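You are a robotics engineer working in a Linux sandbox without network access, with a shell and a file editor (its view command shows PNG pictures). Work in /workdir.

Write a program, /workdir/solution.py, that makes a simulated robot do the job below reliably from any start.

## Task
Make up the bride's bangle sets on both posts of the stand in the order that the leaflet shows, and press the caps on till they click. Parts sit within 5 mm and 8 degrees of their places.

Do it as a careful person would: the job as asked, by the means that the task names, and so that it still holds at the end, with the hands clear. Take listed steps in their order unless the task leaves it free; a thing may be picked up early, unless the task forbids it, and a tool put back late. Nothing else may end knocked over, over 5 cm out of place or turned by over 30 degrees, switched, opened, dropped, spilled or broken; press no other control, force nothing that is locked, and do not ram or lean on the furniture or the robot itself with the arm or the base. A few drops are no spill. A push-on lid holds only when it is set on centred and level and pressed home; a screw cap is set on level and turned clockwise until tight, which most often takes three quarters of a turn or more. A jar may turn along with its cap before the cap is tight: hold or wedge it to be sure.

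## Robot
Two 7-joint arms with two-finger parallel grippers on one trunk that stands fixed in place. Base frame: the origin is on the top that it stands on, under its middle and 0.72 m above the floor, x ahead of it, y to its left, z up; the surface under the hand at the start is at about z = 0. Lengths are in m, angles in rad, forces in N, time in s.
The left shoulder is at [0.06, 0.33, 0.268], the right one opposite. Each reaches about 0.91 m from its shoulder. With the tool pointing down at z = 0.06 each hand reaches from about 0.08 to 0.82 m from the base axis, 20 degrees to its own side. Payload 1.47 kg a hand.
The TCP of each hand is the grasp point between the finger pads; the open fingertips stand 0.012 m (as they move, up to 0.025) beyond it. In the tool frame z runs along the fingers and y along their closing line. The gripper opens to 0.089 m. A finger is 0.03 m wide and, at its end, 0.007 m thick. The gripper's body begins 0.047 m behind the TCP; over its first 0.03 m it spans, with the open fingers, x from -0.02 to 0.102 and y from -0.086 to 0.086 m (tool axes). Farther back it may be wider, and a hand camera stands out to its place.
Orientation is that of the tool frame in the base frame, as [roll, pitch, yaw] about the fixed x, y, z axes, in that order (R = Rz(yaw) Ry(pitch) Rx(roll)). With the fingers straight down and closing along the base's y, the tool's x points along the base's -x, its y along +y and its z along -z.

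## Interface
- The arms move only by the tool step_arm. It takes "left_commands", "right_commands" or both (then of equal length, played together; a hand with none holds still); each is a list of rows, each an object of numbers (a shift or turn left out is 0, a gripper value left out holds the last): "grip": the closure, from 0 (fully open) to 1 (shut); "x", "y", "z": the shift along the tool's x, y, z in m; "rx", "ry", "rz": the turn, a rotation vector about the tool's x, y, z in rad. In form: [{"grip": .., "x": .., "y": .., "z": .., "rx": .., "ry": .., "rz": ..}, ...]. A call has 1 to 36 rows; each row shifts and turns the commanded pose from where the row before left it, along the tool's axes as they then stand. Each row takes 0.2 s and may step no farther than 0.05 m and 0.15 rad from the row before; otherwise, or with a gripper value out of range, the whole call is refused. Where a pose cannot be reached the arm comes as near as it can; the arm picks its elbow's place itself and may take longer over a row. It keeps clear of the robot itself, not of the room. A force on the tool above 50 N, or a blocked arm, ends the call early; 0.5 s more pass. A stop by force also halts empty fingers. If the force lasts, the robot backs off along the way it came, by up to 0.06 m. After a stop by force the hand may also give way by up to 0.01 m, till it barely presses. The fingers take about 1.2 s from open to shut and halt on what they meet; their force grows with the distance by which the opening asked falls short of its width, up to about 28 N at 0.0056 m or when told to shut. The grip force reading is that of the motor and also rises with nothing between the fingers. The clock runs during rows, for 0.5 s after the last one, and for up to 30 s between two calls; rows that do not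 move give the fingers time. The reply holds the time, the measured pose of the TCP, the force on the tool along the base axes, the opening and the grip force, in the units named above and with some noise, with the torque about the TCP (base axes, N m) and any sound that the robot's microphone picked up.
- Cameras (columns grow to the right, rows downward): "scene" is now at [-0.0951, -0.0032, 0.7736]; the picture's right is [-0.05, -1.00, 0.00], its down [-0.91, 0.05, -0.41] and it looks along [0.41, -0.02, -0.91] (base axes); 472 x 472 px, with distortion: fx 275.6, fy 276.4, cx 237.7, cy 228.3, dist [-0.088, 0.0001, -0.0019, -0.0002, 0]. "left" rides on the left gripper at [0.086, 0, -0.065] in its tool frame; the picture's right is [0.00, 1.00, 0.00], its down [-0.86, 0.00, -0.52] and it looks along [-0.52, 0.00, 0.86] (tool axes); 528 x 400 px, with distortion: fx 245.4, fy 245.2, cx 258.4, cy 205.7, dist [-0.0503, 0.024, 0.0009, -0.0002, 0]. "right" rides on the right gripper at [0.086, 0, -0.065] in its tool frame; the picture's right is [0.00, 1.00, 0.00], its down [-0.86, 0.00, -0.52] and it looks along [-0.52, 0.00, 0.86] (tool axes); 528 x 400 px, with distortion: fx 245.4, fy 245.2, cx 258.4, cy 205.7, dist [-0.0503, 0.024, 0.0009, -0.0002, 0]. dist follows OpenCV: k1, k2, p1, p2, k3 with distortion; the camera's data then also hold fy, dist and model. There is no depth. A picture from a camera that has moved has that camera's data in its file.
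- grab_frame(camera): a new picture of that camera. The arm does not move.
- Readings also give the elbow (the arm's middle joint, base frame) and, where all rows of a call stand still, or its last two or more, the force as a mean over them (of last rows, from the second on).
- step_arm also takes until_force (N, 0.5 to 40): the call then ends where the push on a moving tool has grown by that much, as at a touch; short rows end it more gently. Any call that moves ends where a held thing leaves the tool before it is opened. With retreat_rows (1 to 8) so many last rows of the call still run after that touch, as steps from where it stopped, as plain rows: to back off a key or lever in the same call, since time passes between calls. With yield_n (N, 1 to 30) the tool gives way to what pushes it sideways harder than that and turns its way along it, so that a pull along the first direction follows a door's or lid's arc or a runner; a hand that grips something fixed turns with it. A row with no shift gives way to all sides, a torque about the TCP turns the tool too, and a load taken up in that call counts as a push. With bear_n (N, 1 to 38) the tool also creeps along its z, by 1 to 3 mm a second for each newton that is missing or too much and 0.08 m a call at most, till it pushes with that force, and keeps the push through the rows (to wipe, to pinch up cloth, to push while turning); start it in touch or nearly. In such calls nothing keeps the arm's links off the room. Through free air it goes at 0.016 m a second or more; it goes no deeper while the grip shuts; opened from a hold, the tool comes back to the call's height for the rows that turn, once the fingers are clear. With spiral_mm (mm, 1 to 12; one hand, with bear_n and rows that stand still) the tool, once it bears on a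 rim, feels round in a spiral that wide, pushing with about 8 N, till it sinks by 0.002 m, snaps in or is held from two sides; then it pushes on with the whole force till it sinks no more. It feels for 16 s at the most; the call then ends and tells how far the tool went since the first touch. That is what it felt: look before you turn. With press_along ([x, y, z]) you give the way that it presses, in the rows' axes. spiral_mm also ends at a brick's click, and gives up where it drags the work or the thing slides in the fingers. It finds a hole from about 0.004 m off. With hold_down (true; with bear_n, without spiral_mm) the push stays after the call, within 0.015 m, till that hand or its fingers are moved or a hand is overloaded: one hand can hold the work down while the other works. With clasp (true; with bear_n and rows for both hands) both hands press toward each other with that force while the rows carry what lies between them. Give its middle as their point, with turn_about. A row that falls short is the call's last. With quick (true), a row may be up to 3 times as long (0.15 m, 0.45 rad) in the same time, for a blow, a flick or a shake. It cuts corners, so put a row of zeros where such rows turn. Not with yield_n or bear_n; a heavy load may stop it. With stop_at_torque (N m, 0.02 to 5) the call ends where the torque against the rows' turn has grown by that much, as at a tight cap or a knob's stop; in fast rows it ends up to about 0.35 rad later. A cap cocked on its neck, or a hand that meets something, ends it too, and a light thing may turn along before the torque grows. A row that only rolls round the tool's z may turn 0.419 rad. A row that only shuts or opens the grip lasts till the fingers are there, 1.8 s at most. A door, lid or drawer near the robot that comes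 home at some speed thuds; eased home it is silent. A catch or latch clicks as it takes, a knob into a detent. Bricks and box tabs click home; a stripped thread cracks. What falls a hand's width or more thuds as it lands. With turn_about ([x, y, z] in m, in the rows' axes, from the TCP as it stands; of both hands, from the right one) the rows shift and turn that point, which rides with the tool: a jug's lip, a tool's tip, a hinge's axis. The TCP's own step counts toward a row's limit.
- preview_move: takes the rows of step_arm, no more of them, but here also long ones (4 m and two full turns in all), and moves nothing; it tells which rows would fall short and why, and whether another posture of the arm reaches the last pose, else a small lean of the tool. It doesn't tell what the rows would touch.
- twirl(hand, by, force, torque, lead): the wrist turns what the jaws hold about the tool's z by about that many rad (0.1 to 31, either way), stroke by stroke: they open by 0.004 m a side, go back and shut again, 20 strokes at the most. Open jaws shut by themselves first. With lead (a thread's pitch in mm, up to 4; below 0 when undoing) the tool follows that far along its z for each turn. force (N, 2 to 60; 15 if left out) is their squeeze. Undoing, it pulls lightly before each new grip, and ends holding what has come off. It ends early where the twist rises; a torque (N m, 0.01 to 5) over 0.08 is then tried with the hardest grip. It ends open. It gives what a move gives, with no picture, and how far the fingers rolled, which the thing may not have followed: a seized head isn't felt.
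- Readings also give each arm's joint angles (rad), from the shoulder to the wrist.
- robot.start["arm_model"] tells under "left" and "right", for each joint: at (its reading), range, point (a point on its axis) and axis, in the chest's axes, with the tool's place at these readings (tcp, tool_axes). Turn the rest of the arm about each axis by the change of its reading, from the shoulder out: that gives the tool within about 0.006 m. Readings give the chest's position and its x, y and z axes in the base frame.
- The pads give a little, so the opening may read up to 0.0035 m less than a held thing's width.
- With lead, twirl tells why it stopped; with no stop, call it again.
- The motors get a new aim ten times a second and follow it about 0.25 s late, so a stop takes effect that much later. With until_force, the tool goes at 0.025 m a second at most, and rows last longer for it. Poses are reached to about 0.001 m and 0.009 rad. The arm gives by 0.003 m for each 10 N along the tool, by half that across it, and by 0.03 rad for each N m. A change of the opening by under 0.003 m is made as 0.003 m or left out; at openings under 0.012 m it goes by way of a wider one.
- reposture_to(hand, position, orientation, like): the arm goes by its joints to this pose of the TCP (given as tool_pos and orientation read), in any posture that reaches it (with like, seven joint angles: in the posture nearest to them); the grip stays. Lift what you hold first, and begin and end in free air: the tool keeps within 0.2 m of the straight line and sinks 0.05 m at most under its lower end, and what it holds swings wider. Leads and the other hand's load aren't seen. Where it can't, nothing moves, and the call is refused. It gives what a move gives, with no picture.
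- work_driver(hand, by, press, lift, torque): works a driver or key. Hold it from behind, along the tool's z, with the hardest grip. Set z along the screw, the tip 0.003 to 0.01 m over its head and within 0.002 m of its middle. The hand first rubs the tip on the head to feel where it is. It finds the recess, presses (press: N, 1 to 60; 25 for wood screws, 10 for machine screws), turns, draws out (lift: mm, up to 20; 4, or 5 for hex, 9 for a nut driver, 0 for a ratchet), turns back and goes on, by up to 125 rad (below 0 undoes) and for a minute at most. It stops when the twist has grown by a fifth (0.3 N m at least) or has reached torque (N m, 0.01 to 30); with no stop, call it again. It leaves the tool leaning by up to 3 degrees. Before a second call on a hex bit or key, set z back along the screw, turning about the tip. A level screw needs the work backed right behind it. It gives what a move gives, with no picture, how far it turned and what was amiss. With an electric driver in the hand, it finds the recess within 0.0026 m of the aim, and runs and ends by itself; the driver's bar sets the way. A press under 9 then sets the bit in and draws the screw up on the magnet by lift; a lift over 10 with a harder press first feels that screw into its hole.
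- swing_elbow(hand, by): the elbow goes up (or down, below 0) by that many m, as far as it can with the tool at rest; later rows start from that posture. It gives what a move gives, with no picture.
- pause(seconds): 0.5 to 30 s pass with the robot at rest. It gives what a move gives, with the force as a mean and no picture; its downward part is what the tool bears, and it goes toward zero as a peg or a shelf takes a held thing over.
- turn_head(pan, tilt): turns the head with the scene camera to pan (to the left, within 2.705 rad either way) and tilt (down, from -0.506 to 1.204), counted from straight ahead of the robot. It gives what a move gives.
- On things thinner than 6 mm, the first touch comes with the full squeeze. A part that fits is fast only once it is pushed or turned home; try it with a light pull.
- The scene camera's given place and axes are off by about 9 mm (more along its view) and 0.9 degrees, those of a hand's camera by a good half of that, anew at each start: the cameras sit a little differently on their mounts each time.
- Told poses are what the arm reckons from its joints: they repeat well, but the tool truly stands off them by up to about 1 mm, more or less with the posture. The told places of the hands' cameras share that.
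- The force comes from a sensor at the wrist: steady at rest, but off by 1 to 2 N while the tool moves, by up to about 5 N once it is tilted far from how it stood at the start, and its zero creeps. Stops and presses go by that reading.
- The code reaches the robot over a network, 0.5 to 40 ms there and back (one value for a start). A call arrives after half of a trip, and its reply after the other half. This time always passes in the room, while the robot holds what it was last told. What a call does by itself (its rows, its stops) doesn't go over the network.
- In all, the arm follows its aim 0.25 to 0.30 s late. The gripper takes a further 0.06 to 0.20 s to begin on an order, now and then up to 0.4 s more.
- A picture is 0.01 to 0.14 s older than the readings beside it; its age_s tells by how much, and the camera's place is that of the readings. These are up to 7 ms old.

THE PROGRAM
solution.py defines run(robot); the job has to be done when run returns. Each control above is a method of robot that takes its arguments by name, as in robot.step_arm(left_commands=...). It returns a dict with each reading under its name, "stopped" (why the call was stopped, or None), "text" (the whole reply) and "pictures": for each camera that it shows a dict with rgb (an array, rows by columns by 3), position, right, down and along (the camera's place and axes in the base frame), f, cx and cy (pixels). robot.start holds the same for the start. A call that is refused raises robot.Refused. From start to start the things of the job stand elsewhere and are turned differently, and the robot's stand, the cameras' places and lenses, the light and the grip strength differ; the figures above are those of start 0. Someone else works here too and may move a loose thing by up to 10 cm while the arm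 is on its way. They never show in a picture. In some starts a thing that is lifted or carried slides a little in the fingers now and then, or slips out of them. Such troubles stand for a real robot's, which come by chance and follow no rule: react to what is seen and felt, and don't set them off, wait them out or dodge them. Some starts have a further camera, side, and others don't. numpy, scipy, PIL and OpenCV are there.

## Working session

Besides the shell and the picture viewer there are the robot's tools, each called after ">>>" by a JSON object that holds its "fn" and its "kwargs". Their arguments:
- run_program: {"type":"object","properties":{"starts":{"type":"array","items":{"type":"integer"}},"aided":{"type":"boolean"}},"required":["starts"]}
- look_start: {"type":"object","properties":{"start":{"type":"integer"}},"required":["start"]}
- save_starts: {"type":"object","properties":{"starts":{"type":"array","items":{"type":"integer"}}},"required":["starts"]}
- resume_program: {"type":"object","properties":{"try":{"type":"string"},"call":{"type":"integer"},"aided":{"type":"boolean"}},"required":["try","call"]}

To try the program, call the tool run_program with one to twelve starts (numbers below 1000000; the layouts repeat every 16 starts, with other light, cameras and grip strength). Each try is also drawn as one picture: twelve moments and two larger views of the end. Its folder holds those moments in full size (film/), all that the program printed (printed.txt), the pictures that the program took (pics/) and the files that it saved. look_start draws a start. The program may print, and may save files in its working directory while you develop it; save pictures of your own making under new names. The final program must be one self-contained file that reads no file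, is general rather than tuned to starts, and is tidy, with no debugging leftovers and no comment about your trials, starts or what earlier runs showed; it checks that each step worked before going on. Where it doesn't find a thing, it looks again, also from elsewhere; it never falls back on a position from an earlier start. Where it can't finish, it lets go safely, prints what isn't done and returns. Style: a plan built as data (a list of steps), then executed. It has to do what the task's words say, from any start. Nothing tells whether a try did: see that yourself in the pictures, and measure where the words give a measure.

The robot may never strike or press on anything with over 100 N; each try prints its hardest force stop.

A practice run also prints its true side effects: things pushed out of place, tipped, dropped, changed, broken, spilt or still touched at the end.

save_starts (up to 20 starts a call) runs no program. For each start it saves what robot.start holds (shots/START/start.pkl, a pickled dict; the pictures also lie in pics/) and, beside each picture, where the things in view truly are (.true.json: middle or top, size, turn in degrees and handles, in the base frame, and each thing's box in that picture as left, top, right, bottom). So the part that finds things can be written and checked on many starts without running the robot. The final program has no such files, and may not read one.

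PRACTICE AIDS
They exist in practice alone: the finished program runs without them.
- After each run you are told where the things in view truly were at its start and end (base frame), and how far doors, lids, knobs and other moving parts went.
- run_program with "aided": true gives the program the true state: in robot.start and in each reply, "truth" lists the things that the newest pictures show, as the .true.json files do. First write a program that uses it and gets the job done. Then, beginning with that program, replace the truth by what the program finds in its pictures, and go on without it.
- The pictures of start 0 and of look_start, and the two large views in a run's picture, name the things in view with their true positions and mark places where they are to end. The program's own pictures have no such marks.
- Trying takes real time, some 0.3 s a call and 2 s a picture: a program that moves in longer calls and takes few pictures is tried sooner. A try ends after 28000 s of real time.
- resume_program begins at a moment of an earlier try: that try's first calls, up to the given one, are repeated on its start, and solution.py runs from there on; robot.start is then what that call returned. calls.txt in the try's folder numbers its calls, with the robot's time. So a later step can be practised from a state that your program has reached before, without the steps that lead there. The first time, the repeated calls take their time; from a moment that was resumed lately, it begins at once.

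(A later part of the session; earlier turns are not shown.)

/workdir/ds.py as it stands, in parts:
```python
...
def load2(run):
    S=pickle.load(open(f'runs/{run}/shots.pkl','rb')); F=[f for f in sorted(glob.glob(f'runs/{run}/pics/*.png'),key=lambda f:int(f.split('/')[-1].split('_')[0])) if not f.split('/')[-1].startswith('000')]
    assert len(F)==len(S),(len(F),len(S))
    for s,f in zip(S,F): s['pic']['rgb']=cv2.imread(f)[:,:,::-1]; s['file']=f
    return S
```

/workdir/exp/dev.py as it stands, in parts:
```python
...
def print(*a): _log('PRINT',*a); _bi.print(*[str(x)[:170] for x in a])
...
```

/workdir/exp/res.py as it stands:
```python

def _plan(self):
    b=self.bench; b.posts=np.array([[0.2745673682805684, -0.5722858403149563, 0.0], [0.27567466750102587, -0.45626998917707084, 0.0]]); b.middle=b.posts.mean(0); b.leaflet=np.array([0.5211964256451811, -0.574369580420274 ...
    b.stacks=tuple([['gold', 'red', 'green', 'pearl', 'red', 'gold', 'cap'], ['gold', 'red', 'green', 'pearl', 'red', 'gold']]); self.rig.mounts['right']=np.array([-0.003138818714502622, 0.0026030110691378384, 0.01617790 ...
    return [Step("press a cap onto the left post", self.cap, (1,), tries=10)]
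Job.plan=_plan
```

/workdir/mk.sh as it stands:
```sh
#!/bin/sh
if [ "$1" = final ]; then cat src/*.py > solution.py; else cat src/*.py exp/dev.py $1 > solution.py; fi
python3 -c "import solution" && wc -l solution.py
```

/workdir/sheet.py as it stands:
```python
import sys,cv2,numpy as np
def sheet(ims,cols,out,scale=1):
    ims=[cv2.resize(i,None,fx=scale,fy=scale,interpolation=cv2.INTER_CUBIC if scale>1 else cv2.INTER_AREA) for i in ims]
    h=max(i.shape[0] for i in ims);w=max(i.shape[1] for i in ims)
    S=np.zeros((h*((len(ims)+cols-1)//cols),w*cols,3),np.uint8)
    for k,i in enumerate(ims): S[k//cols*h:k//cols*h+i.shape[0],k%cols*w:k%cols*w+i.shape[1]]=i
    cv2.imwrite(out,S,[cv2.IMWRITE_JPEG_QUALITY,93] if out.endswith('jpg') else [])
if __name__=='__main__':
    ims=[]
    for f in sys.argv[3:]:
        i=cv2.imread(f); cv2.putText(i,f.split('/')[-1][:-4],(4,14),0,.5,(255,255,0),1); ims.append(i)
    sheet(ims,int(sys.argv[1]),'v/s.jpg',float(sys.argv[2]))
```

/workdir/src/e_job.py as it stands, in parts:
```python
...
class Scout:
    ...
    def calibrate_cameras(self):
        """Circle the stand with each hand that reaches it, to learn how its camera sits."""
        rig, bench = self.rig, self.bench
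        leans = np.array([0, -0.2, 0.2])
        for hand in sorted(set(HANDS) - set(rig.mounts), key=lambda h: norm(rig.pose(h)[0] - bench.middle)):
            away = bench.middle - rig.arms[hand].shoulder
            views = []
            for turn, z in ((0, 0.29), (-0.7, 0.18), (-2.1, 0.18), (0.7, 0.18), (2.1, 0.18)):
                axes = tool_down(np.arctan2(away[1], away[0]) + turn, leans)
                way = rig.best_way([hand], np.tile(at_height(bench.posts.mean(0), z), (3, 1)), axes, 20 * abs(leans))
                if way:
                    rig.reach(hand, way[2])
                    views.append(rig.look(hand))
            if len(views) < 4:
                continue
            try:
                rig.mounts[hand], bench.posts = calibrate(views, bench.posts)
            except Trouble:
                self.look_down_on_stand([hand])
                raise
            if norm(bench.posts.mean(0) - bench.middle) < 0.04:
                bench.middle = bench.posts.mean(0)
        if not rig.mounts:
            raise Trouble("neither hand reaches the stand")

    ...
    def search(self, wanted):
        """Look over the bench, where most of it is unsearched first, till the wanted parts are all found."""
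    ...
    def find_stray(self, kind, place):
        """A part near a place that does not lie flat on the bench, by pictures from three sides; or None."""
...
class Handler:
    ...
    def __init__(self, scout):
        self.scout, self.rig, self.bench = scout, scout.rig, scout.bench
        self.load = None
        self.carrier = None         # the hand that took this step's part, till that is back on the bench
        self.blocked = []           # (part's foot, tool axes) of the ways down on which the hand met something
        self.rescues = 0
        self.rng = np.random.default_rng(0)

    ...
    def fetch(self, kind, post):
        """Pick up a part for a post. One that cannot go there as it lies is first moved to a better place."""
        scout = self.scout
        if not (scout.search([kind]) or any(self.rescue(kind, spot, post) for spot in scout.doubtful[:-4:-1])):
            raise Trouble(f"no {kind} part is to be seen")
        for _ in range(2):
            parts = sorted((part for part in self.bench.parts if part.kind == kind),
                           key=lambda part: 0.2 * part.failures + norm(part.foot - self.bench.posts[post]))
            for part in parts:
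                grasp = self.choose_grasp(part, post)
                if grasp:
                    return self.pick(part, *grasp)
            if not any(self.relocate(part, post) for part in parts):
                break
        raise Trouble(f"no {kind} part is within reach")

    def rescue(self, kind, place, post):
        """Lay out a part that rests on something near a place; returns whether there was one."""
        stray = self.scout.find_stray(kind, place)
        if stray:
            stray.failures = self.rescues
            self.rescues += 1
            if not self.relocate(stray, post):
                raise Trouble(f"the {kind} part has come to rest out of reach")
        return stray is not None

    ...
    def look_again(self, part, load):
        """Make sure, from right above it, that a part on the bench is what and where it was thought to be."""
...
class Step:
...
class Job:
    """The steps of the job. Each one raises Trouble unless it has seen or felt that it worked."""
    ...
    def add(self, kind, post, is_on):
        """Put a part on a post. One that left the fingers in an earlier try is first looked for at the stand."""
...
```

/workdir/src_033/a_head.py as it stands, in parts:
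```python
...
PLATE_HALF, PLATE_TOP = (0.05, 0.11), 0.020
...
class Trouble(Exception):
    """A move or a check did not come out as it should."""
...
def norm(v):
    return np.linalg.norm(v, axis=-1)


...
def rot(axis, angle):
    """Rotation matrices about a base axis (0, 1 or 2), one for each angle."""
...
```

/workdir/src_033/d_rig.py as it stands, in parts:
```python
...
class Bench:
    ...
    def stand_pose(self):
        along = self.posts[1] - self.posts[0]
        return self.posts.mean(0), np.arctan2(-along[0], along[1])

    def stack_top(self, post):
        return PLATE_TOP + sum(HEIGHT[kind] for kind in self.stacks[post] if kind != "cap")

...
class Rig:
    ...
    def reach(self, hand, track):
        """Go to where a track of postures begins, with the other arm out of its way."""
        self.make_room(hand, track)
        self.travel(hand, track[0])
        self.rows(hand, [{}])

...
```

View /workdir/v/a.jpg

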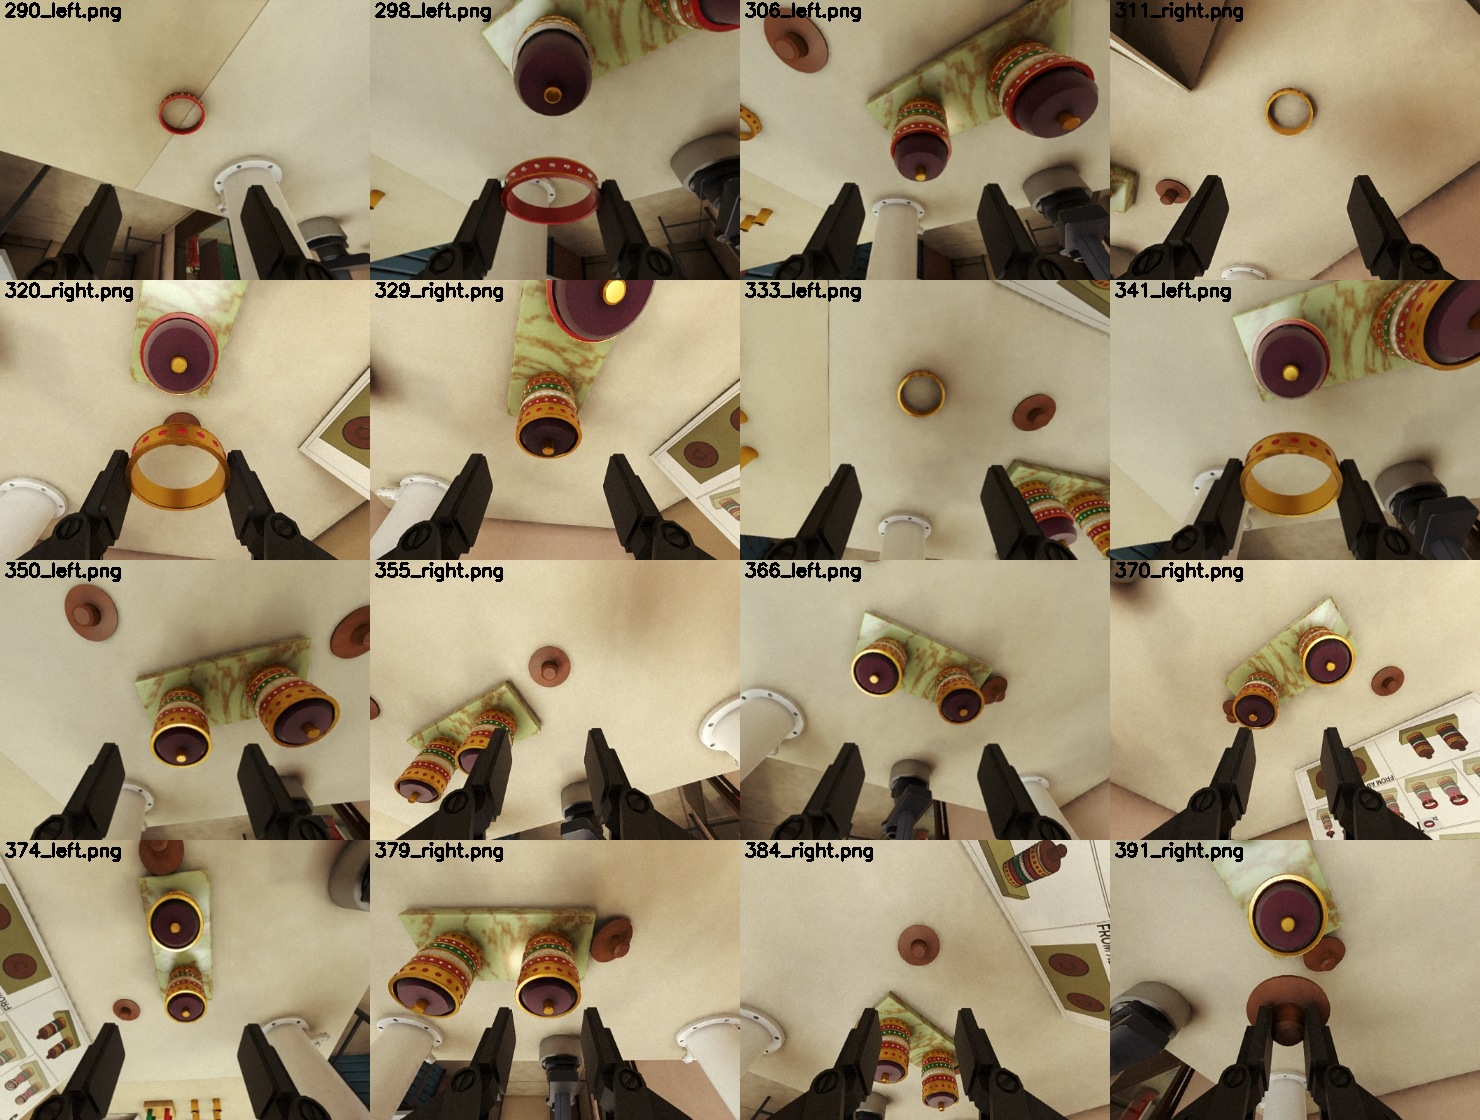

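```bash
cd /workdir && rm -rf src_036 && cp -r src src_036 && python3 - <<'E'
def sub(f,a,b):
    s=open(f).read(); assert s.count(a)==1,(f,a,s.count(a)); open(f,'w').write(s.replace(a,b))
J='src/e_job.py'
sub(J,"""        self.blocked = [] ""","""        self.approached = []        # places from which a hand has set out to take a part
        self.blocked = [] """)
sub(J,'''        scout = self.scout
        if not (scout.search([kind]) or any(self.rescue(kind, spot, post) for spot in scout.doubtful[:-4:-1])):
            raise Trouble(f"no {kind} part is to be seen")
        for _ in range(2):
''','''        self.find(kind, post)
        for _ in range(2):
''')
sub(J,'''    def rescue(self, kind, place, post):
        """Lay out a part that rests on something near a place; returns whether there was one."""
        stray = self.scout.find_stray(kind, place)
        if stray:
''','''    def find(self, kind, post):
        """See to it that a part of this kind is known to lie flat on the bench."""
        scout, bench = self.scout, self.bench
        if scout.search([kind]):
            for part in list(bench.parts):      # one that is still there after a try may be lying aslant
                if part.kind == kind and any(norm(part.foot - place) < 0.02 for place in self.approached[-1:]):
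                    self.rescue(kind, part.foot, post)
        elif not any(self.rescue(kind, spot, post) for spot in [*scout.doubtful[:-4:-1], *bench.plate_edges()]):
            raise Trouble(f"no {kind} part is to be seen")

    def rescue(self, kind, place, post):
        """Lay out a part that rests on something near a place; returns whether there was one."""
        stray = self.scout.find_stray(kind, place)
        if stray:
            self.bench.parts = [part for part in self.bench.parts if norm((part.foot - stray.foot)[:2]) > 0.02]
''')
sub('src/d_rig.py','''    def stack_top(self, post):
''','''    def plate_edges(self):
        """A place on the bench beside each edge of the stand's plate."""
        middle, yaw = self.stand_pose()
        outwards = np.array([(0, -1), (0, 1), (-1, 0), (1, 0)]) * np.add(PLATE_HALF, 0.02)
        return middle + outwards @ rot(2, yaw)[:, :2].T

    def stack_top(self, post):
''')
E
grep -n "approached" src/e_job.py
```

```text
236:        self.approached = []        # places from which a hand has set out to take a part
310:                if part.kind == kind and any(norm(part.foot - place) < 0.02 for place in self.approached[-1:]):
```

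```bash
cd /workdir && python3 - <<'E'
def sub(f,a,b):
    s=open(f).read(); assert s.count(a)==1,(f,a,s.count(a)); open(f,'w').write(s.replace(a,b))
J='src/e_job.py'
sub(J,"        self.approached = []        # places from which a hand has set out to take a part\n","        self.last_tried = np.inf    # the place where a hand last went to take a part\n")
sub(J,"any(norm(part.foot - place) < 0.02 for place in self.approached[-1:])","norm(part.foot - self.last_tried) < 0.02")
sub(J,"""        rig.reach(hand, way[2])
        if on_bench:
            self.look_again(part, load)
""","""        rig.reach(hand, way[2])
        if on_bench:
            self.last_tried = part.foot
            self.look_again(part, load)
""")
open('exp/res.py','w').write('''
def _plan(self):
    b=self.bench; b.middle=np.array([.275,.085,0]); b.posts=b.middle+np.array([[0,-.058,0],[0,.058,0]]); b.leaflet=np.array([.616-.097,.131,-.05])
    self.order=['gold', 'red', 'green', 'pearl', 'red', 'gold']; b.stacks=(list(self.order),list(self.order))
    return [Step("cal", self.scout.calibrate_cameras)]+[Step("cap %d"%p, self.cap, (p,), tries=10) for p in (0,1)]
Job.plan=_plan
''')
E
./mk.sh exp/res.py; grep -n grab runs/036_start60811/calls.txt | sed -n 58,66p; ls runs/036_start60811/pics/*.png | grep -v /000 | sort -t/ -k4 -n | sed -n 58,66p
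```

```text
1686 solution.py
314:314 418.9 s grab_frame
324:324 434.1 s grab_frame
328:328 439.3 s grab_frame
332:332 444.2 s grab_frame
336:336 462.8 s grab_frame
341:341 468.3 s grab_frame
348:348 479.3 s grab_frame
359:359 493.7 s grab_frame
362:362 497.0 s grab_frame
runs/036_start60811/pics/355_right.png
runs/036_start60811/pics/366_left.png
runs/036_start60811/pics/370_right.png
runs/036_start60811/pics/374_left.png
runs/036_start60811/pics/379_right.png
runs/036_start60811/pics/384_right.png
runs/036_start60811/pics/391_right.png
runs/036_start60811/pics/403_right.png
runs/036_start60811/pics/406_right.png
```

>>> {"fn": "resume_program", "kwargs": {"try": "036_start60811", "call": 336}}

```text
start 60811: the program ran to its end; ended at 664 s after 144 calls; force stops 0; side effects: none; picture: runs/037_start60811/film.png
truly, at the start (base frame, m): kara bangle middle [0.076, 0.159, 0.008], turned 95.0 degrees; kara bangle middle [0.55, -0.195, 0.008], turned 126.0 degrees; lac bangle middle [0.164, -0.033, 0.006], turned 27.0 degrees; lac bangle middle [0.425, 0.482, 0.006], turned -176.0 degrees; lac bangle middle [0.233, -0.352, 0.006], turned 31.0 degrees; lac bangle middle [0.204, 0.267, 0.006], turned 141.0 degrees; pearl bangle middle [0.018, -0.105, 0.006], turned -30.0 degrees; pearl bangle middle [0.392, 0.091, 0.006], turned -115.0 degrees; lac bangle middle [0.321, -0.212, 0.006], turned -85.0 degrees; kara bangle middle [0.397, 0.381, 0.008], turned -23.0 degrees; kara bangle middle [0.172, 0.085, 0.008], turned -103.0 degrees; post cap middle [0.411, 0.215, 0.013], turned 86.0 degrees; post cap middle [0.309, -0.088, 0.013], turned -82.0 degrees; bridal bangle stand middle [0.275, 0.085, 0.057], turned -90.0 degrees; leaflet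 middle [0.616, 0.131, 0.133], turned -93.0 degrees; candle middle [0.385, 0.645, 0.039], turned 180.0 degrees
truly, at the end (base frame, m): kara bangle middle [0.274, 0.142, 0.028], turned 127.0 degrees; kara bangle middle [0.275, 0.027, 0.092], turned -159.0 degrees; lac bangle middle [0.274, 0.027, 0.042], turned 59.0 degrees; lac bangle middle [0.275, 0.026, 0.078], turned 124.0 degrees; lac bangle middle [0.276, 0.142, 0.054], turned -29.0 degrees; lac bangle middle [0.274, 0.027, 0.054], turned 157.0 degrees; pearl bangle middle [0.275, 0.143, 0.066], turned -165.0 degrees; pearl bangle middle [0.275, 0.027, 0.066], turned -70.0 degrees; lac bangle middle [0.275, 0.143, 0.042], turned -25.0 degrees; lac bangle middle [0.275, 0.143, 0.078], turned -31.0 degrees; kara bangle middle [0.275, 0.143, 0.092], turned -59.0 degrees; kara bangle middle [0.275, 0.026, 0.028], turned -153.0 degrees; post cap middle [0.275, 0.027, 0.116], turned 100.0 degrees; post cap middle [0.275, 0.143, 0.116], turned 55.0 degrees; bridal bangle stand middle [0.275, 0.085, 0.057], turned -90.0 degrees; leaflet middle [0.616, 0.131, 0.133], turned -93.0 degrees
cap 0: the cap part is not where it was seen
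cap 1: the cap part is not where it was seen
Both bangle sets are made up.
```

```bash
cd /workdir && grep -v "TEXT\|HOP\| look " runs/037_start60811/log.txt | cut -c1-170 | tail -42; cat exp/drops.py exp/inject.py
```

```text
 498.5  416 calibrate [-0.1665 -2.8202  6.011   0.5418 -5.6283 -3.0967] [0.2745 0.0273 0.     0.275  0.1433 0.    ]
 502.0  420 look_for_parts {} 1
 507.0  425 look_for_parts {} 1
 511.9  430 look_for_parts {'cap': 2} 1
 511.9  430 choose_grasp cap [ 0.2904 -0.0528  0.    ] 0 ('left', 0.0, 0.0, 2.2)
 518.5  436 look_for_parts {'cap': 1} 1
 518.5  436 PRINT cap 0: the cap part is not where it was seen
 518.5  436 choose_grasp cap [0.4104 0.2135 0.    ] 0 ('right', 0.0, 0.0, 0.1)
 527.8  443 look_for_parts {'cap': 1} 1
 531.6  446 move right off [-0.3  0.5 -0.3] F [ 0.  -0.2  0.2]
 538.0  454 fit_held cap 0.62 [ 0.   0.2 -0.1  0. ]
 538.0  454 fit_post 0 post 0.67 [0.2753 0.0263] [ 0.8 -1. ]
 542.7  466 call step_arm stopped in row 9 (right hand): the force on the tool changed by as much as was asked; the commanded pose now lies on the row's line, as far alon
 542.7  466 move right off [ 0.1 -0.2 -4. ] F [ 0.   1.6 -0.7]
 547.8  511 call step_arm None snap [array([ 0.08, -0.25,  0.09]), array([-3.59, -5.05, 17.19])] [0.0504, 0.022] [array([0.2277, 0.502 , 0.3799]), array([0.275 , 0.0272, 
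 553.0  521 fit_post 0 cap 0.67 [0.2748 0.0268] [-0.5  0.5]
 553.0  521 fit_post 0 cap 0.67 [0.2748 0.0268] [0. 0.]
 556.5  525 look_for_parts {} 1
 560.5  529 look_for_parts {} 1
 565.5  533 look_for_parts {'cap': 1} 1
 565.5  534 choose_grasp cap [ 0.2811 -0.059   0.    ] 1 ('left', 0.0, 0.0, 2.3)
 571.2  539 look_for_parts {} 1
 571.2  539 PRINT cap 1: the cap part is not where it was seen
 576.0  543 look_for_parts {} 1
 579.7  547 look_for_parts {} 1
 584.7  552 look_for_parts {'cap': 1} 1
 600.2  574 fit_stray cap 3 (array([ 0.012, -0.141,  0.023]), 21)
 600.2  574 choose_grasp cap [ 0.2871 -0.0517  0.0104] None ('right', 0.0, 0.0, 1.1)
 619.9  586 move right off [-0.2 -0.9 -0.3] F [ 0.  -0.3 -0.2]
 623.9  593 choose_grasp cap [0.14   0.0603 0.    ] 1 ('right', 0.0, 0.0, 0.2)
 631.8  601 move right off [ 0.1 -0.1 -0.8] F [ 0.1 -0.2 -0.1]
 634.7  604 choose_grasp cap [0.14   0.0603 0.    ] 1 ('right', 0.0, 0.0, 0.0)
 637.6  607 look_for_parts {'cap': 1} 1
 641.3  609 move right off [-0.1  0.4 -0.1] F [-0.4  0.3  0.6]
 647.8  617 fit_held cap 0.61 [ 0.3  0.1 -0.4  0. ]
 647.8  617 fit_post 1 post 0.65 [0.2755 0.1422] [ 0.2 -0.6]
 652.8  629 call step_arm stopped in row 9 (right hand): the force on the tool changed by as much as was asked; the commanded pose now lies on the row's line, as far alon
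 652.8  629 move right off [ 0.2 -0.7 -1.5] F [-0.1  0.   1.1]
 657.9  667 call step_arm None snap [array([-0.13, -0.2 ,  0.  ]), array([-2.44, -7.  , 15.22])] [0.0504, 0.022] [array([0.2807, 0.4237, 0.3802]), array([0.2767, 0.144 , 
 663.0  677 fit_post 1 cap 0.66 [0.2746 0.1428] [-1.   0.7]
 663.0  677 fit_post 1 cap 0.66 [0.2746 0.1428] [0. 0.]
 664.3  678 PRINT Both bangle sets are made up.

_lu=Handler.line_up; _seen=set(); _rng=[]
def _line_up(H,post):
    rig,b,load=H.rig,H.bench,H.load; h=load.hand; key=(post,len(b.stacks[post]))
    if not _rng: _rng.append(np.random.default_rng(int(abs(rig.mounts['right'][0])*1e7)))
    if key not in _seen:
        _seen.add(key)
        if _rng[0].random()<.6:
            f=_rng[0].choice([0,0.1,.25,.4,.65,.75,.85,.9])
            rig.reach(h,H.ways_on(load,post)[0][2]); p=rig.pose(h)[0]; d=(b.posts[post]-H.held_pose()[0])*(1,1,0)
            rig.move(h,p+f*d); rig.grip(h,load.grip.loose); rig.rise(h,.2); rig.grip(h,load.grip.tight)
            rig.look(h)
            _log('DROP',load.kind,key,f,[(t['name'],(np.array(t['centre'])-b.posts.mean(0)).round(3).tolist(),t['tilt']) for t in _shots[-1]['truth'] or [] if ('bangle' in t['name'] or 'cap' in t['name']) and 'stand' not in t['name'] and (3<t['tilt']<177 or t['centre'][2]>.015 and norm((b.posts-t['centre'])[:,:2]).min()>.005 or 'cap' in t['name'] and t['tilt']>3)])
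    return _lu(H,post)
Handler.line_up=_line_up

_once=set()
def _first(k):
    if k in _once: return False
    _once.add(k); _log('INJECT',k); return True
_add=Job.add
def _add2(s,kind,post,is_on):
    b=s.bench; key=(len(b.stacks[post]),post); s.key=key; G['_key']=key
    if key==(0,1) and _first('part moved'):
        for p in b.parts:
            if p.kind==kind: p.foot=p.foot+(.05,.06,0)
    if key==(1,0) and _first('part moved little'):
        for p in b.parts:
            if p.kind==kind: p.foot=p.foot+(-.01,.02,0)
    return _add(s,kind,post,is_on)
Job.add=_add2
_lu=Handler.line_up
def _lu2(H,post):
    if _key==(1,1) and _first('stand moved'): m=H.bench.posts.mean(0); H.bench.posts=m+(H.bench.posts-m)@rot(2,.2)+(.04,-.07,0)
    r=_lu(H,post)
    if _key==(6,1) and _first('cap off'): H.bench.posts=H.bench.posts+(.0035,0,0); H.rig.move(H.load.hand,H.rig.pose(H.load.hand)[0]+(.0035,0,0))
    if _key==(4,0) and _first('ring off'): H.bench.posts=H.bench.posts+(.005,0.004,0); H.rig.move(H.load.hand,H.rig.pose(H.load.hand)[0]+(.005,.004,0))
    return r
Handler.line_up=_lu2
_fh=fit_held
def fit_held(*a):
    r=_fh(*a)
    return (r[0],.1) if _key==(2,0) and _first('bad hold') else r
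_sh=stack_height
def stack_height(*a): return _sh(*a)+(.02 if _key in((2,1),(3,1)) and _first('stuck%d'%_key[0]) else 0)
_ptc=Handler.press_till_click
def _ptc2(H,h):
    if _key==(6,0) and _first('no click'): return
    return _ptc(H,h)
Handler.press_till_click=_ptc2
_wrap(Handler,'push_down',lambda r,*a,**k:(r,a[1:]))
_wrap(Rig,'press',lambda r,s,h,f,**k:(f,k,s.pose(h)[0],s.force(h)))
```

```bash
cd /workdir && ./mk.sh exp/drops.py
```

```text
1695 solution.py
```

>>> {"fn": "run_program", "kwargs": {"starts": [3,14,8,9], "aided": true}}

```text
start 3: the program ran to its end; ended at 1371 s after 847 calls; force stops 0; side effects: none; picture: runs/038_start3/film.png
truly, at the start (base frame, m): kara bangle middle [0.015, 0.181, 0.008], turned -51.0 degrees; kara bangle middle [0.22, -0.391, 0.008], turned 8.0 degrees; lac bangle middle [0.434, -0.215, 0.006], turned 95.0 degrees; lac bangle middle [0.443, 0.337, 0.006], turned 86.0 degrees; lac bangle middle [0.331, -0.382, 0.006], turned -89.0 degrees; lac bangle middle [0.218, 0.291, 0.006], turned -111.0 degrees; pearl bangle middle [0.11, -0.202, 0.006], turned -5.0 degrees; pearl bangle middle [0.404, 0.104, 0.006], turned 176.0 degrees; lac bangle middle [0.314, -0.184, 0.006], turned -121.0 degrees; lac bangle middle [0.232, 0.172, 0.006], turned 26.0 degrees; kara bangle middle [0.553, 0.261, 0.008], turned -45.0 degrees; kara bangle middle [0.212, -0.194, 0.008], turned 2.0 degrees; post cap middle [0.342, 0.211, 0.013], turned 90.0 degrees; post cap middle [0.135, 0.031, 0.013], turned -118.0 degrees; leaflet middle [0.616, -0.028, 0.133], turned -90.0 degrees; candle middle [0.385, 0.545, 0.039], turned -180.0 degrees
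truly, at the end (base frame, m): kara bangle middle [0.274, 0.044, 0.028], turned 31.0 degrees; kara bangle middle [0.275, -0.074, 0.092], turned 160.0 degrees; lac bangle middle [0.275, -0.073, 0.078], turned 106.0 degrees; lac bangle middle [0.274, 0.044, 0.078], turned 37.0 degrees; lac bangle middle [0.275, -0.073, 0.054], turned -25.0 degrees; lac bangle middle [0.277, 0.043, 0.054], turned 62.0 degrees; pearl bangle middle [0.276, -0.073, 0.066], turned -79.0 degrees; pearl bangle middle [0.277, 0.042, 0.066], turned 49.0 degrees; lac bangle middle [0.274, -0.072, 0.042], turned -102.0 degrees; lac bangle middle [0.275, 0.043, 0.042], turned -92.0 degrees; kara bangle middle [0.275, 0.043, 0.092], turned -80.0 degrees; kara bangle middle [0.276, -0.073, 0.028], turned 42.0 degrees; post cap middle [0.275, -0.073, 0.116], turned 60.0 degrees; post cap middle [0.186, -0.199, 0.013], turned 63.0 degrees; bridal bangle stand middle [0.275, -0.015, 0.057], turned -90.0 degrees; leaflet middle [0.616, -0.028, 0.133], turned -90.0 degrees
The leaflet shows, from the bottom up: gold, red, green, pearl, red, gold
thread bangle 2 onto the right post: the red part has left the fingers
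thread bangle 2 onto the left post: the red part has left the fingers
thread bangle 3 onto the left post: the green part has left the fingers
thread bangle 4 onto the left post: the pearl part has left the fingers
thread bangle 4 onto the left post: the part has to be taken anew
thread bangle 5 onto the left post: the red part has left the fingers
thread bangle 6 onto the right post: the gold part has left the fingers
thread bangle 6 onto the left post: the gold part has left the fingers
press a cap onto the right post: the cap part has left the fingers
press a cap onto the left post: the cap part is not where it was seen
press a cap onto the left post: the fingers missed the cap part
press a cap onto the left post: the fingers missed the cap part
press a cap onto the left post: the fingers missed the cap part
press a cap onto the left post: the fingers missed the cap part
press a cap onto the left post: the fingers missed the cap part
press a cap onto the left post: the fingers missed the cap part
press a cap onto the left post: the fingers missed the cap part
press a cap onto the left post: the fingers missed the cap part
press a cap onto the left post: the fingers missed the cap part
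Not done: press a cap onto the left post

start 14: the program ran to its end; ended at 1731 s after 952 calls; force stops 0; side effects: none; picture: runs/038_start14/film.png
truly, at the start (base frame, m): kara bangle middle [0.094, 0.499, 0.008], turned -178.0 degrees; kara bangle middle [0.231, -0.283, 0.008], turned -28.0 degrees; lac bangle middle [0.471, -0.182, 0.006], turned -161.0 degrees; lac bangle middle [0.148, 0.203, 0.006], turned 111.0 degrees; lac bangle middle [0.425, -0.303, 0.006], turned 173.0 degrees; lac bangle middle [0.388, 0.364, 0.006], turned -175.0 degrees; pearl bangle middle [0.131, 0.114, 0.006], turned 179.0 degrees; pearl bangle middle [0.184, 0.345, 0.006], turned -170.0 degrees; lac bangle middle [0.418, -0.017, 0.006], turned 139.0 degrees; lac bangle middle [0.226, 0.44, 0.006], turned -94.0 degrees; kara bangle middle [0.402, 0.181, 0.008], turned -111.0 degrees; kara bangle middle [0.12, -0.105, 0.008], turned -84.0 degrees; post cap middle [0.1, 0.005, 0.013], turned -29.0 degrees; post cap middle [0.216, -0.144, 0.013], turned 62.0 degrees; candle middle [0.445, 0.645, 0.039], turned 180.0 degrees; candle middle [0.385, 0.645, 0.039], turned 180.0 degrees
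truly, at the end (base frame, m): kara bangle middle [0.094, 0.499, 0.008], turned -178.0 degrees; kara bangle middle [0.231, -0.283, 0.008], turned -28.0 degrees; lac bangle middle [0.298, -0.064, 0.031], turned -172.0 degrees; lac bangle middle [0.276, 0.143, 0.042], turned -107.0 degrees; lac bangle middle [0.276, 0.144, 0.054], turned 105.0 degrees; lac bangle middle [0.275, 0.025, 0.054], turned 126.0 degrees; pearl bangle middle [0.275, 0.142, 0.066], turned 59.0 degrees; pearl bangle middle [0.275, 0.027, 0.066], turned -140.0 degrees; lac bangle middle [0.276, 0.026, 0.042], turned 167.0 degrees; lac bangle middle [0.275, 0.027, 0.078], turned 100.0 degrees; kara bangle middle [0.275, 0.142, 0.028], turned 135.0 degrees; kara bangle middle [0.275, 0.026, 0.028], turned -83.0 degrees; post cap middle [0.1, 0.005, 0.013], turned -29.0 degrees; post cap middle [0.216, -0.15, 0.013], turned 63.0 degrees; bridal bangle stand middle [0.275, 0.085, 0.057], turned -90.0 degrees; leaflet middle [0.614, 0.1, 0.133], turned -85.0 degrees
The leaflet shows, from the bottom up: gold, red, green, pearl, red, gold
thread bangle 1 onto the right post: the gold part has left the fingers
thread bangle 1 onto the left post: the gold part has left the fingers
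thread bangle 2 onto the left post: the red part is not where it was seen
thread bangle 2 onto the left post: the red part has left the fingers
thread bangle 3 onto the left post: the green part has left the fingers
thread bangle 4 onto the right post: the pearl part has left the fingers
thread bangle 4 onto the left post: the pearl part has left the fingers
thread bangle 5 onto the right post: the red part has left the fingers
thread bangle 5 onto the left post: no red part is to be seen
thread bangle 5 onto the left post: no clear route for the left arm
thread bangle 5 onto the left post: no clear route for the left arm
thread bangle 5 onto the left post: the red part is not where it was seen
thread bangle 5 onto the left post: no red part is to be seen
thread bangle 5 onto the left post: the red part is not where it was seen
thread bangle 5 onto the left post: the red part is not where it was seen
thread bangle 5 onto the left post: the red part is not where it was seen
thread bangle 5 onto the left post: no clear route for the left arm
thread bangle 5 onto the left post: the red part is not where it was seen
Not done: thread bangle 5 onto the left post; thread bangle 6 onto the right post; thread bangle 6 onto the left post; press a cap onto the right post; press a cap onto t

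start 8: the program ran to its end; ended at 2287 s after 1253 calls; force stops 0; side effects: none; picture: runs/038_start8/film.png
truly, at the start (base frame, m): kara bangle middle [0.246, 0.222, 0.008], turned 40.0 degrees; kara bangle middle [0.205, -0.602, 0.008], turned -18.0 degrees; lac bangle middle [0.404, -0.155, 0.006], turned 63.0 degrees; lac bangle middle [0.169, 0.075, 0.006], turned -91.0 degrees; lac bangle middle [0.259, -0.332, 0.006], turned 125.0 degrees; lac bangle middle [0.37, 0.345, 0.006], turned -35.0 degrees; pearl bangle middle [0.443, -0.525, 0.006], turned -67.0 degrees; pearl bangle middle [0.381, 0.02, 0.006], turned -178.0 degrees; lac bangle middle [0.259, -0.47, 0.006], turned -100.0 degrees; lac bangle middle [0.268, 0.322, 0.006], turned 162.0 degrees; kara bangle middle [0.095, -0.078, 0.008], turned -14.0 degrees; kara bangle middle [0.473, -0.425, 0.008], turned 135.0 degrees; post cap middle [0.367, 0.117, 0.013], turned -162.0 degrees; post cap middle [0.397, -0.255, 0.013], turned 41.0 degrees; leaflet middle [0.609, -0.114, 0.133], turned -96.0 degrees; bridal bangle stand middle [0.275, -0.115, 0.057], turned -90.0 degrees
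truly, at the end (base frame, m): 
The leaflet shows, from the bottom up: gold, red, green, pearl, red, gold
thread bangle 1 onto the right post: the gold part has left the fingers
thread bangle 1 onto the left post: the gold part has left the fingers
thread bangle 1 onto the left post: the hand met something on its way down
thread bangle 2 onto the left post: the red part has left the fingers
thread bangle 3 onto the right post: the green part has left the fingers
thread bangle 3 onto the right post: the green part is not where it was seen
thread bangle 3 onto the left post: the green part has left the fingers
thread bangle 3 onto the left post: the hand met something on its way down
thread bangle 3 onto the left post: the hand met something on its way down
thread bangle 3 onto the left post: the hand met something on its way down
thread bangle 3 onto the left post: the hand met something on its way down
thread bangle 3 onto the left post: the hand met something on its way down
thread bangle 4 onto the right post: the pearl part has left the fingers
thread bangle 4 onto the left post: the pearl part has left the fingers
thread bangle 5 onto the left post: the red part has left the fingers
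thread bangle 6 onto the left post: the gold part has left the fingers
press a cap onto the right post: the cap part has left the fingers
press a cap onto the left post: the cap part is not where it was seen
press a cap onto the left post: the cap part is not where it was seen
press a cap onto the left post: the cap part is not where it was seen
press a cap onto the left post: the cap part is not where it was seen
press a cap onto the left post: the cap part is not where it was seen
press a cap onto the left post: the cap part is not where it was seen
press a cap onto the left post: the cap part is not where it was seen
press a cap onto the left post: the cap part is not where it was seen
press a cap onto the left post: the cap part is not where it was seen
press a cap onto the left post: the cap part is not where it was seen
Not done: press a cap onto the left post

start 9: the program ran to its end; ended at 1243 s after 713 calls; force stops 0; side effects: none; picture: runs/038_start9/film.png
truly, at the start (base frame, m): kara bangle middle [0.229, -0.317, 0.008], turned -50.0 degrees; kara bangle middle [0.171, -0.577, 0.008], turned 97.0 degrees; lac bangle middle [0.109, -0.846, 0.006], turned 32.0 degrees; lac bangle middle [0.34, -0.113, 0.006], turned 24.0 degrees; lac bangle middle [0.251, -0.677, 0.006], turned 168.0 degrees; lac bangle middle [0.106, -0.225, 0.006], turned 48.0 degrees; pearl bangle middle [0.06, -0.629, 0.006], turned 133.0 degrees; pearl bangle middle [0.355, -0.212, 0.006], turned 159.0 degrees; lac bangle middle [0.264, -0.956, 0.006], turned 166.0 degrees; lac bangle middle [0.141, -0.069, 0.006], turned 96.0 degrees; kara bangle middle [0.385, -0.402, 0.008], turned -80.0 degrees; kara bangle middle [0.41, -0.644, 0.008],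 turned -56.0 degrees; post cap middle [0.156, -0.457, 0.013], turned -42.0 degrees; post cap middle [0.342, -0.773, 0.013], turned 101.0 degrees; candle middle [0.385, 0.045, 0.039], turned -180.0 degrees; candle middle [0.445, 0.045, 0.039], turned -180.0 degrees
truly, at the end (base frame, m): kara bangle middle [0.275, -0.458, 0.092], turned -95.0 degrees; kara bangle middle [0.274, -0.572, 0.028], turned -171.0 degrees; lac bangle middle [0.274, -0.572, 0.042], turned 63.0 degrees; lac bangle middle [0.275, -0.458, 0.042], turned -50.0 degrees; lac bangle middle [0.275, -0.573, 0.054], turned 178.0 degrees; lac bangle middle [0.275, -0.458, 0.054], turned 21.0 degrees; pearl bangle middle [0.276, -0.459, 0.066], turned -44.0 degrees; pearl bangle middle [0.275, -0.575, 0.066], turned 70.0 degrees; lac bangle middle [0.275, -0.572, 0.078], turned 178.0 degrees; lac bangle middle [0.275, -0.457, 0.078], turned 92.0 degrees; kara bangle middle [0.275, -0.458, 0.028], turned -93.0 degrees; kara bangle middle [0.275, -0.573, 0.092], turned 177.0 degrees; post cap middle [0.15, -0.603, 0.013], turned 14.0 degrees; post cap middle [0.342, -0.773, 0.013], turned 101.0 degrees; bridal bangle stand middle [0.275, -0.515, 0.057], turned -90.0 degrees; henna night plate middle [0.305, 0.325, 0.011], turned -90.0 degrees
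The leaflet shows, from the bottom up: gold, red, green, pearl, red, gold
thread bangle 1 onto the left post: the gold part has left the fingers
thread bangle 3 onto the right post: the green part has left the fingers
thread bangle 3 onto the left post: the green part has left the fingers
thread bangle 4 onto the right post: the pearl part has left the fingers
thread bangle 4 onto the left post: the pearl part has left the fingers
thread bangle 5 onto the left post: the red part has left the fingers
thread bangle 6 onto the right post: the gold part has left the fingers
thread bangle 6 onto the right post: the gold part does not go down
press a cap onto the right post: the cap part has left the fingers
press a cap onto the right post: the fingers missed the cap part
press a cap onto the right post: the fingers missed the cap part
press a cap onto the right post: the fingers missed the cap part
press a cap onto the right post: the fingers missed the cap part
press a cap onto the right post: the fingers missed the cap part
press a cap onto the right post: the fingers missed the cap part
press a cap onto the right post: the fingers missed the cap part
press a cap onto the right post: the fingers missed the cap part
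press a cap onto the right post: the fingers missed the cap part
Not done: press a cap onto the right post; press a cap onto the left post
```

```bash
cd /workdir && grep -h "DROP" runs/038_start*/log.txt | cut -c13-200 | grep -v "\[\]$" ; echo; grep -h "DROP cap" runs/0*/log.txt | cut -c13-200; grep -l "left the" runs/0{14,18,21,24,33,36}*/printed.txt | xargs grep -h "left the"; grep -h -B3 -A1 "held thing left" runs/0{18,33}*/log.txt | cut -c1-330 | head -20; python3 - <<'E'
from ds import *
ims=[]
for n in (3,8,9,14):
    S=load2(f'038_start{n}')
    T=[s for s in S if 'look_again' in s['tag']][-1:]+[s for s in S if 'find_stray' in s['tag']][-2:]
    for s in T:
        im=cv2.imread(s['file'])[20:300,90:440].copy(); cv2.putText(im,f"{n} {s['tag'][-2]}",(4,16),0,.6,(0,0,0),2); ims.append(im)
    print(n,[(t['name'],t['centre'],t['tilt']) for t in T[0]['truth'] if t['tilt']>3 and ('cap' in t['name'] or 'bangle' in t['name'])])
sheet(ims,3,'v/a.jpg')
E
```

```text
DROP gold (0, 0) 0.0 [('kara bangle', [-0.058, -0.183, 0.011], 175)]
DROP gold (1, 0) 0.25 [('kara bangle', [-0.127, 0.056, 0.014], 12)]
DROP red (1, 1) 0.9 [('lac bangle', [-0.011, 0.06, 0.093], 52)]
DROP green (1, 2) 0.85 [('lac bangle', [-0.031, -0.004, 0.026], 180)]
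DROP red (0, 4) 0.1 [('lac bangle', [0.024, -0.149, 0.031], 90)]
DROP red (0, 1) 0.85 [('lac bangle', [-0.015, -0.058, 0.094], 53)]
DROP red (1, 1) 0.85 [('lac bangle', [-0.006, 0.047, 0.093], 50)]
DROP green (1, 2) 0.75 [('lac bangle', [-0.067, -0.003, 0.018], 154)]
DROP pearl (1, 3) 0.1 [('pearl bangle', [-0.161, -0.002, 0.009], 175)]
DROP gold (0, 5) 0.4 [('kara bangle', [-0.045, -0.112, 0.02], 155)]
DROP gold (1, 5) 0.65 [('kara bangle', [-0.014, 0.066, 0.096], 47)]
DROP cap (0, 6) 0.9 [('post cap', [-0.09, -0.184, 0.013], 180)]
DROP gold (1, 0) 0.4 [('kara bangle', [-0.079, -0.06, 0.018], 160)]
DROP red (1, 1) 0.85 [('lac bangle', [-0.011, 0.047, 0.094], 56)]
DROP green (0, 2) 0.1 [('lac bangle', [-0.029, -0.008, 0.04], 28)]
DROP pearl (0, 3) 0.9 [('pearl bangle', [-0.007, -0.066, 0.094], 48)]
DROP pearl (1, 3) 0.0 [('pearl bangle', [-0.07, 0.03, 0.018], 24)]
DROP red (1, 4) 0.85 [('lac bangle', [-0.013, 0.049, 0.095], 43)]
DROP gold (1, 5) 0.85 [('kara bangle', [-0.013, 0.045, 0.097], 51)]
DROP green (0, 2) 0.65 [('lac bangle', [-0.007, -0.047, 0.093], 50)]
DROP green (1, 2) 0.75 [('lac bangle', [-0.096, 0.026, 0.009], 174)]
DROP pearl (0, 3) 0.85 [('pearl bangle', [-0.132, 0.001, 0.009], 5)]
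DROP pearl (1, 3) 0.65 [('pearl bangle', [-0.008, 0.07, 0.093], 53)]
DROP red (1, 4) 0.65 [('lac bangle', [-0.002, 0.073, 0.094], 47)]
DROP gold (0, 5) 0.9 [('kara bangle', [-0.005, -0.043, 0.096], 47)]
DROP cap (0, 6) 0.9 [('post cap', [-0.124, -0.088, 0.013], 180)]

DROP cap 0 0.0 [ 0.0557  0.0002 -0.    ]
DROP cap 1 0.4 [ 0.0166  0.029  -0.    ]
DROP cap 0 0.85 [ 0.0022  0.008  -0.    ]
DROP cap 0 0.15 [ 0.0538  0.0001 -0.    ]
DROP cap (0, 6) 0.1 [('post cap', [-0.105, -0.037, 0.017], 132)]
DROP cap (0, 6) 0.85 []
DROP cap (1, 6) 0.4 []
DROP cap (0, 6) 0.9 [('post cap', [-0.09, -0.184, 0.013], 180)]
DROP cap (0, 6) 0.4 []
DROP cap (0, 6) 0.9 [('post cap', [-0.124, -0.088, 0.013], 180)]
press a cap onto the right post: stopped (right hand): the held thing left the tool; the commanded pose is now the measured one
thread bangle 1 onto the left post: the gold part has left the fingers
press a cap onto the right post: stopped (right hand): the held thing left the tool; the commanded pose is now the measured one
press a cap onto the right post: the cap part has left the fingers
 379.5  499 look 55 right ['look_again', 'look_for_parts']
 379.5  499 look_for_parts {'cap': 2} 0
 382.9  502 move right off [ 0.1  0.  -0.4] F [-0.6  0.1 -0.1]
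 387.4  507 call reposture_to stopped (right hand): the held thing left the tool; the commanded pose is now the measured one thud [array([ 0.1,  0. , -0.1]), array([-0.4,  0.2,  0.6])] [0.0739, 0.0091] [array([0.2281, 0.5021, 0.3799]), array([ 0.3205, -0.1212,  0.186 ])]
 387.4  507 REPOSTURE right () [ 0.56 -0.21 -0.13  2.41 -0.04  0.94  0.46] [ 0.9  -0.63 -0.    2.74 -0.    1.03  0.11] [ 0.71 -0.42 -0.04  2.57 -0.01  0.99  0.28] [-0.28 -0.83 -0.28  2.24 -0.21  1.71  0.3 ] stopped (right hand): the held thing left the tool; the commanded pose is now the measured one
 387.4  507 PRINT press a cap onto the right post: stopped (right hand): the held thing left the tool; the commanded pose is now the measured one
 389.0  508 PRINT press a cap onto the right post: the cap part is not in the fingers
--
 104.4  117 fit_post 1 post 0.65 [0.2748 0.0437] [-0.2 -0.2]
 105.9  118 TEXT ["left joints allow a turn about the tool's z of: [4.363, -2.793]"]
 106.8  120 TEXT ["left joints allow a turn about the tool's z of: [4.189, -2.793]"]
 111.3  127 call step_arm stopped in row 18 (left hand): the held thing left the tool; the commanded pose is now the measured one None [array([-0.1, -0.3, -0.1]), array([-0.3, -0.2,  0.1])] [0.0508, 0.0888] [array([0.275 , 0.0436, 0.081 ]), array([ 0.5593, -0.2008,  0.2949])]
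 111.3  127 TEXT ["left joints allow a turn about the tool's z of: [3.491, -2.618]", 'stopped in row 18 (left hand): the held thing left the tool; the commanded pose is now the measured one']
 111.3  127 move left off [ 0.1 -0.  -0.4] F [-0.1 -0.3 -0.1]
3 [('kara bangle', [0.275, -0.074, 0.092], 180), ('lac bangle', [0.277, 0.043, 0.054], 180), ('pearl bangle', [0.277, 0.042, 0.066], 180), ('post cap', [0.186, -0.199, 0.013], 180)]
8 []
9 [('lac bangle', [0.275, -0.458, 0.054], 180)]
14 [('lac bangle', [0.298, -0.064, 0.031], 90), ('lac bangle', [0.276, 0.144, 0.054], 180), ('pearl bangle', [0.275, 0.142, 0.066], 180)]
```

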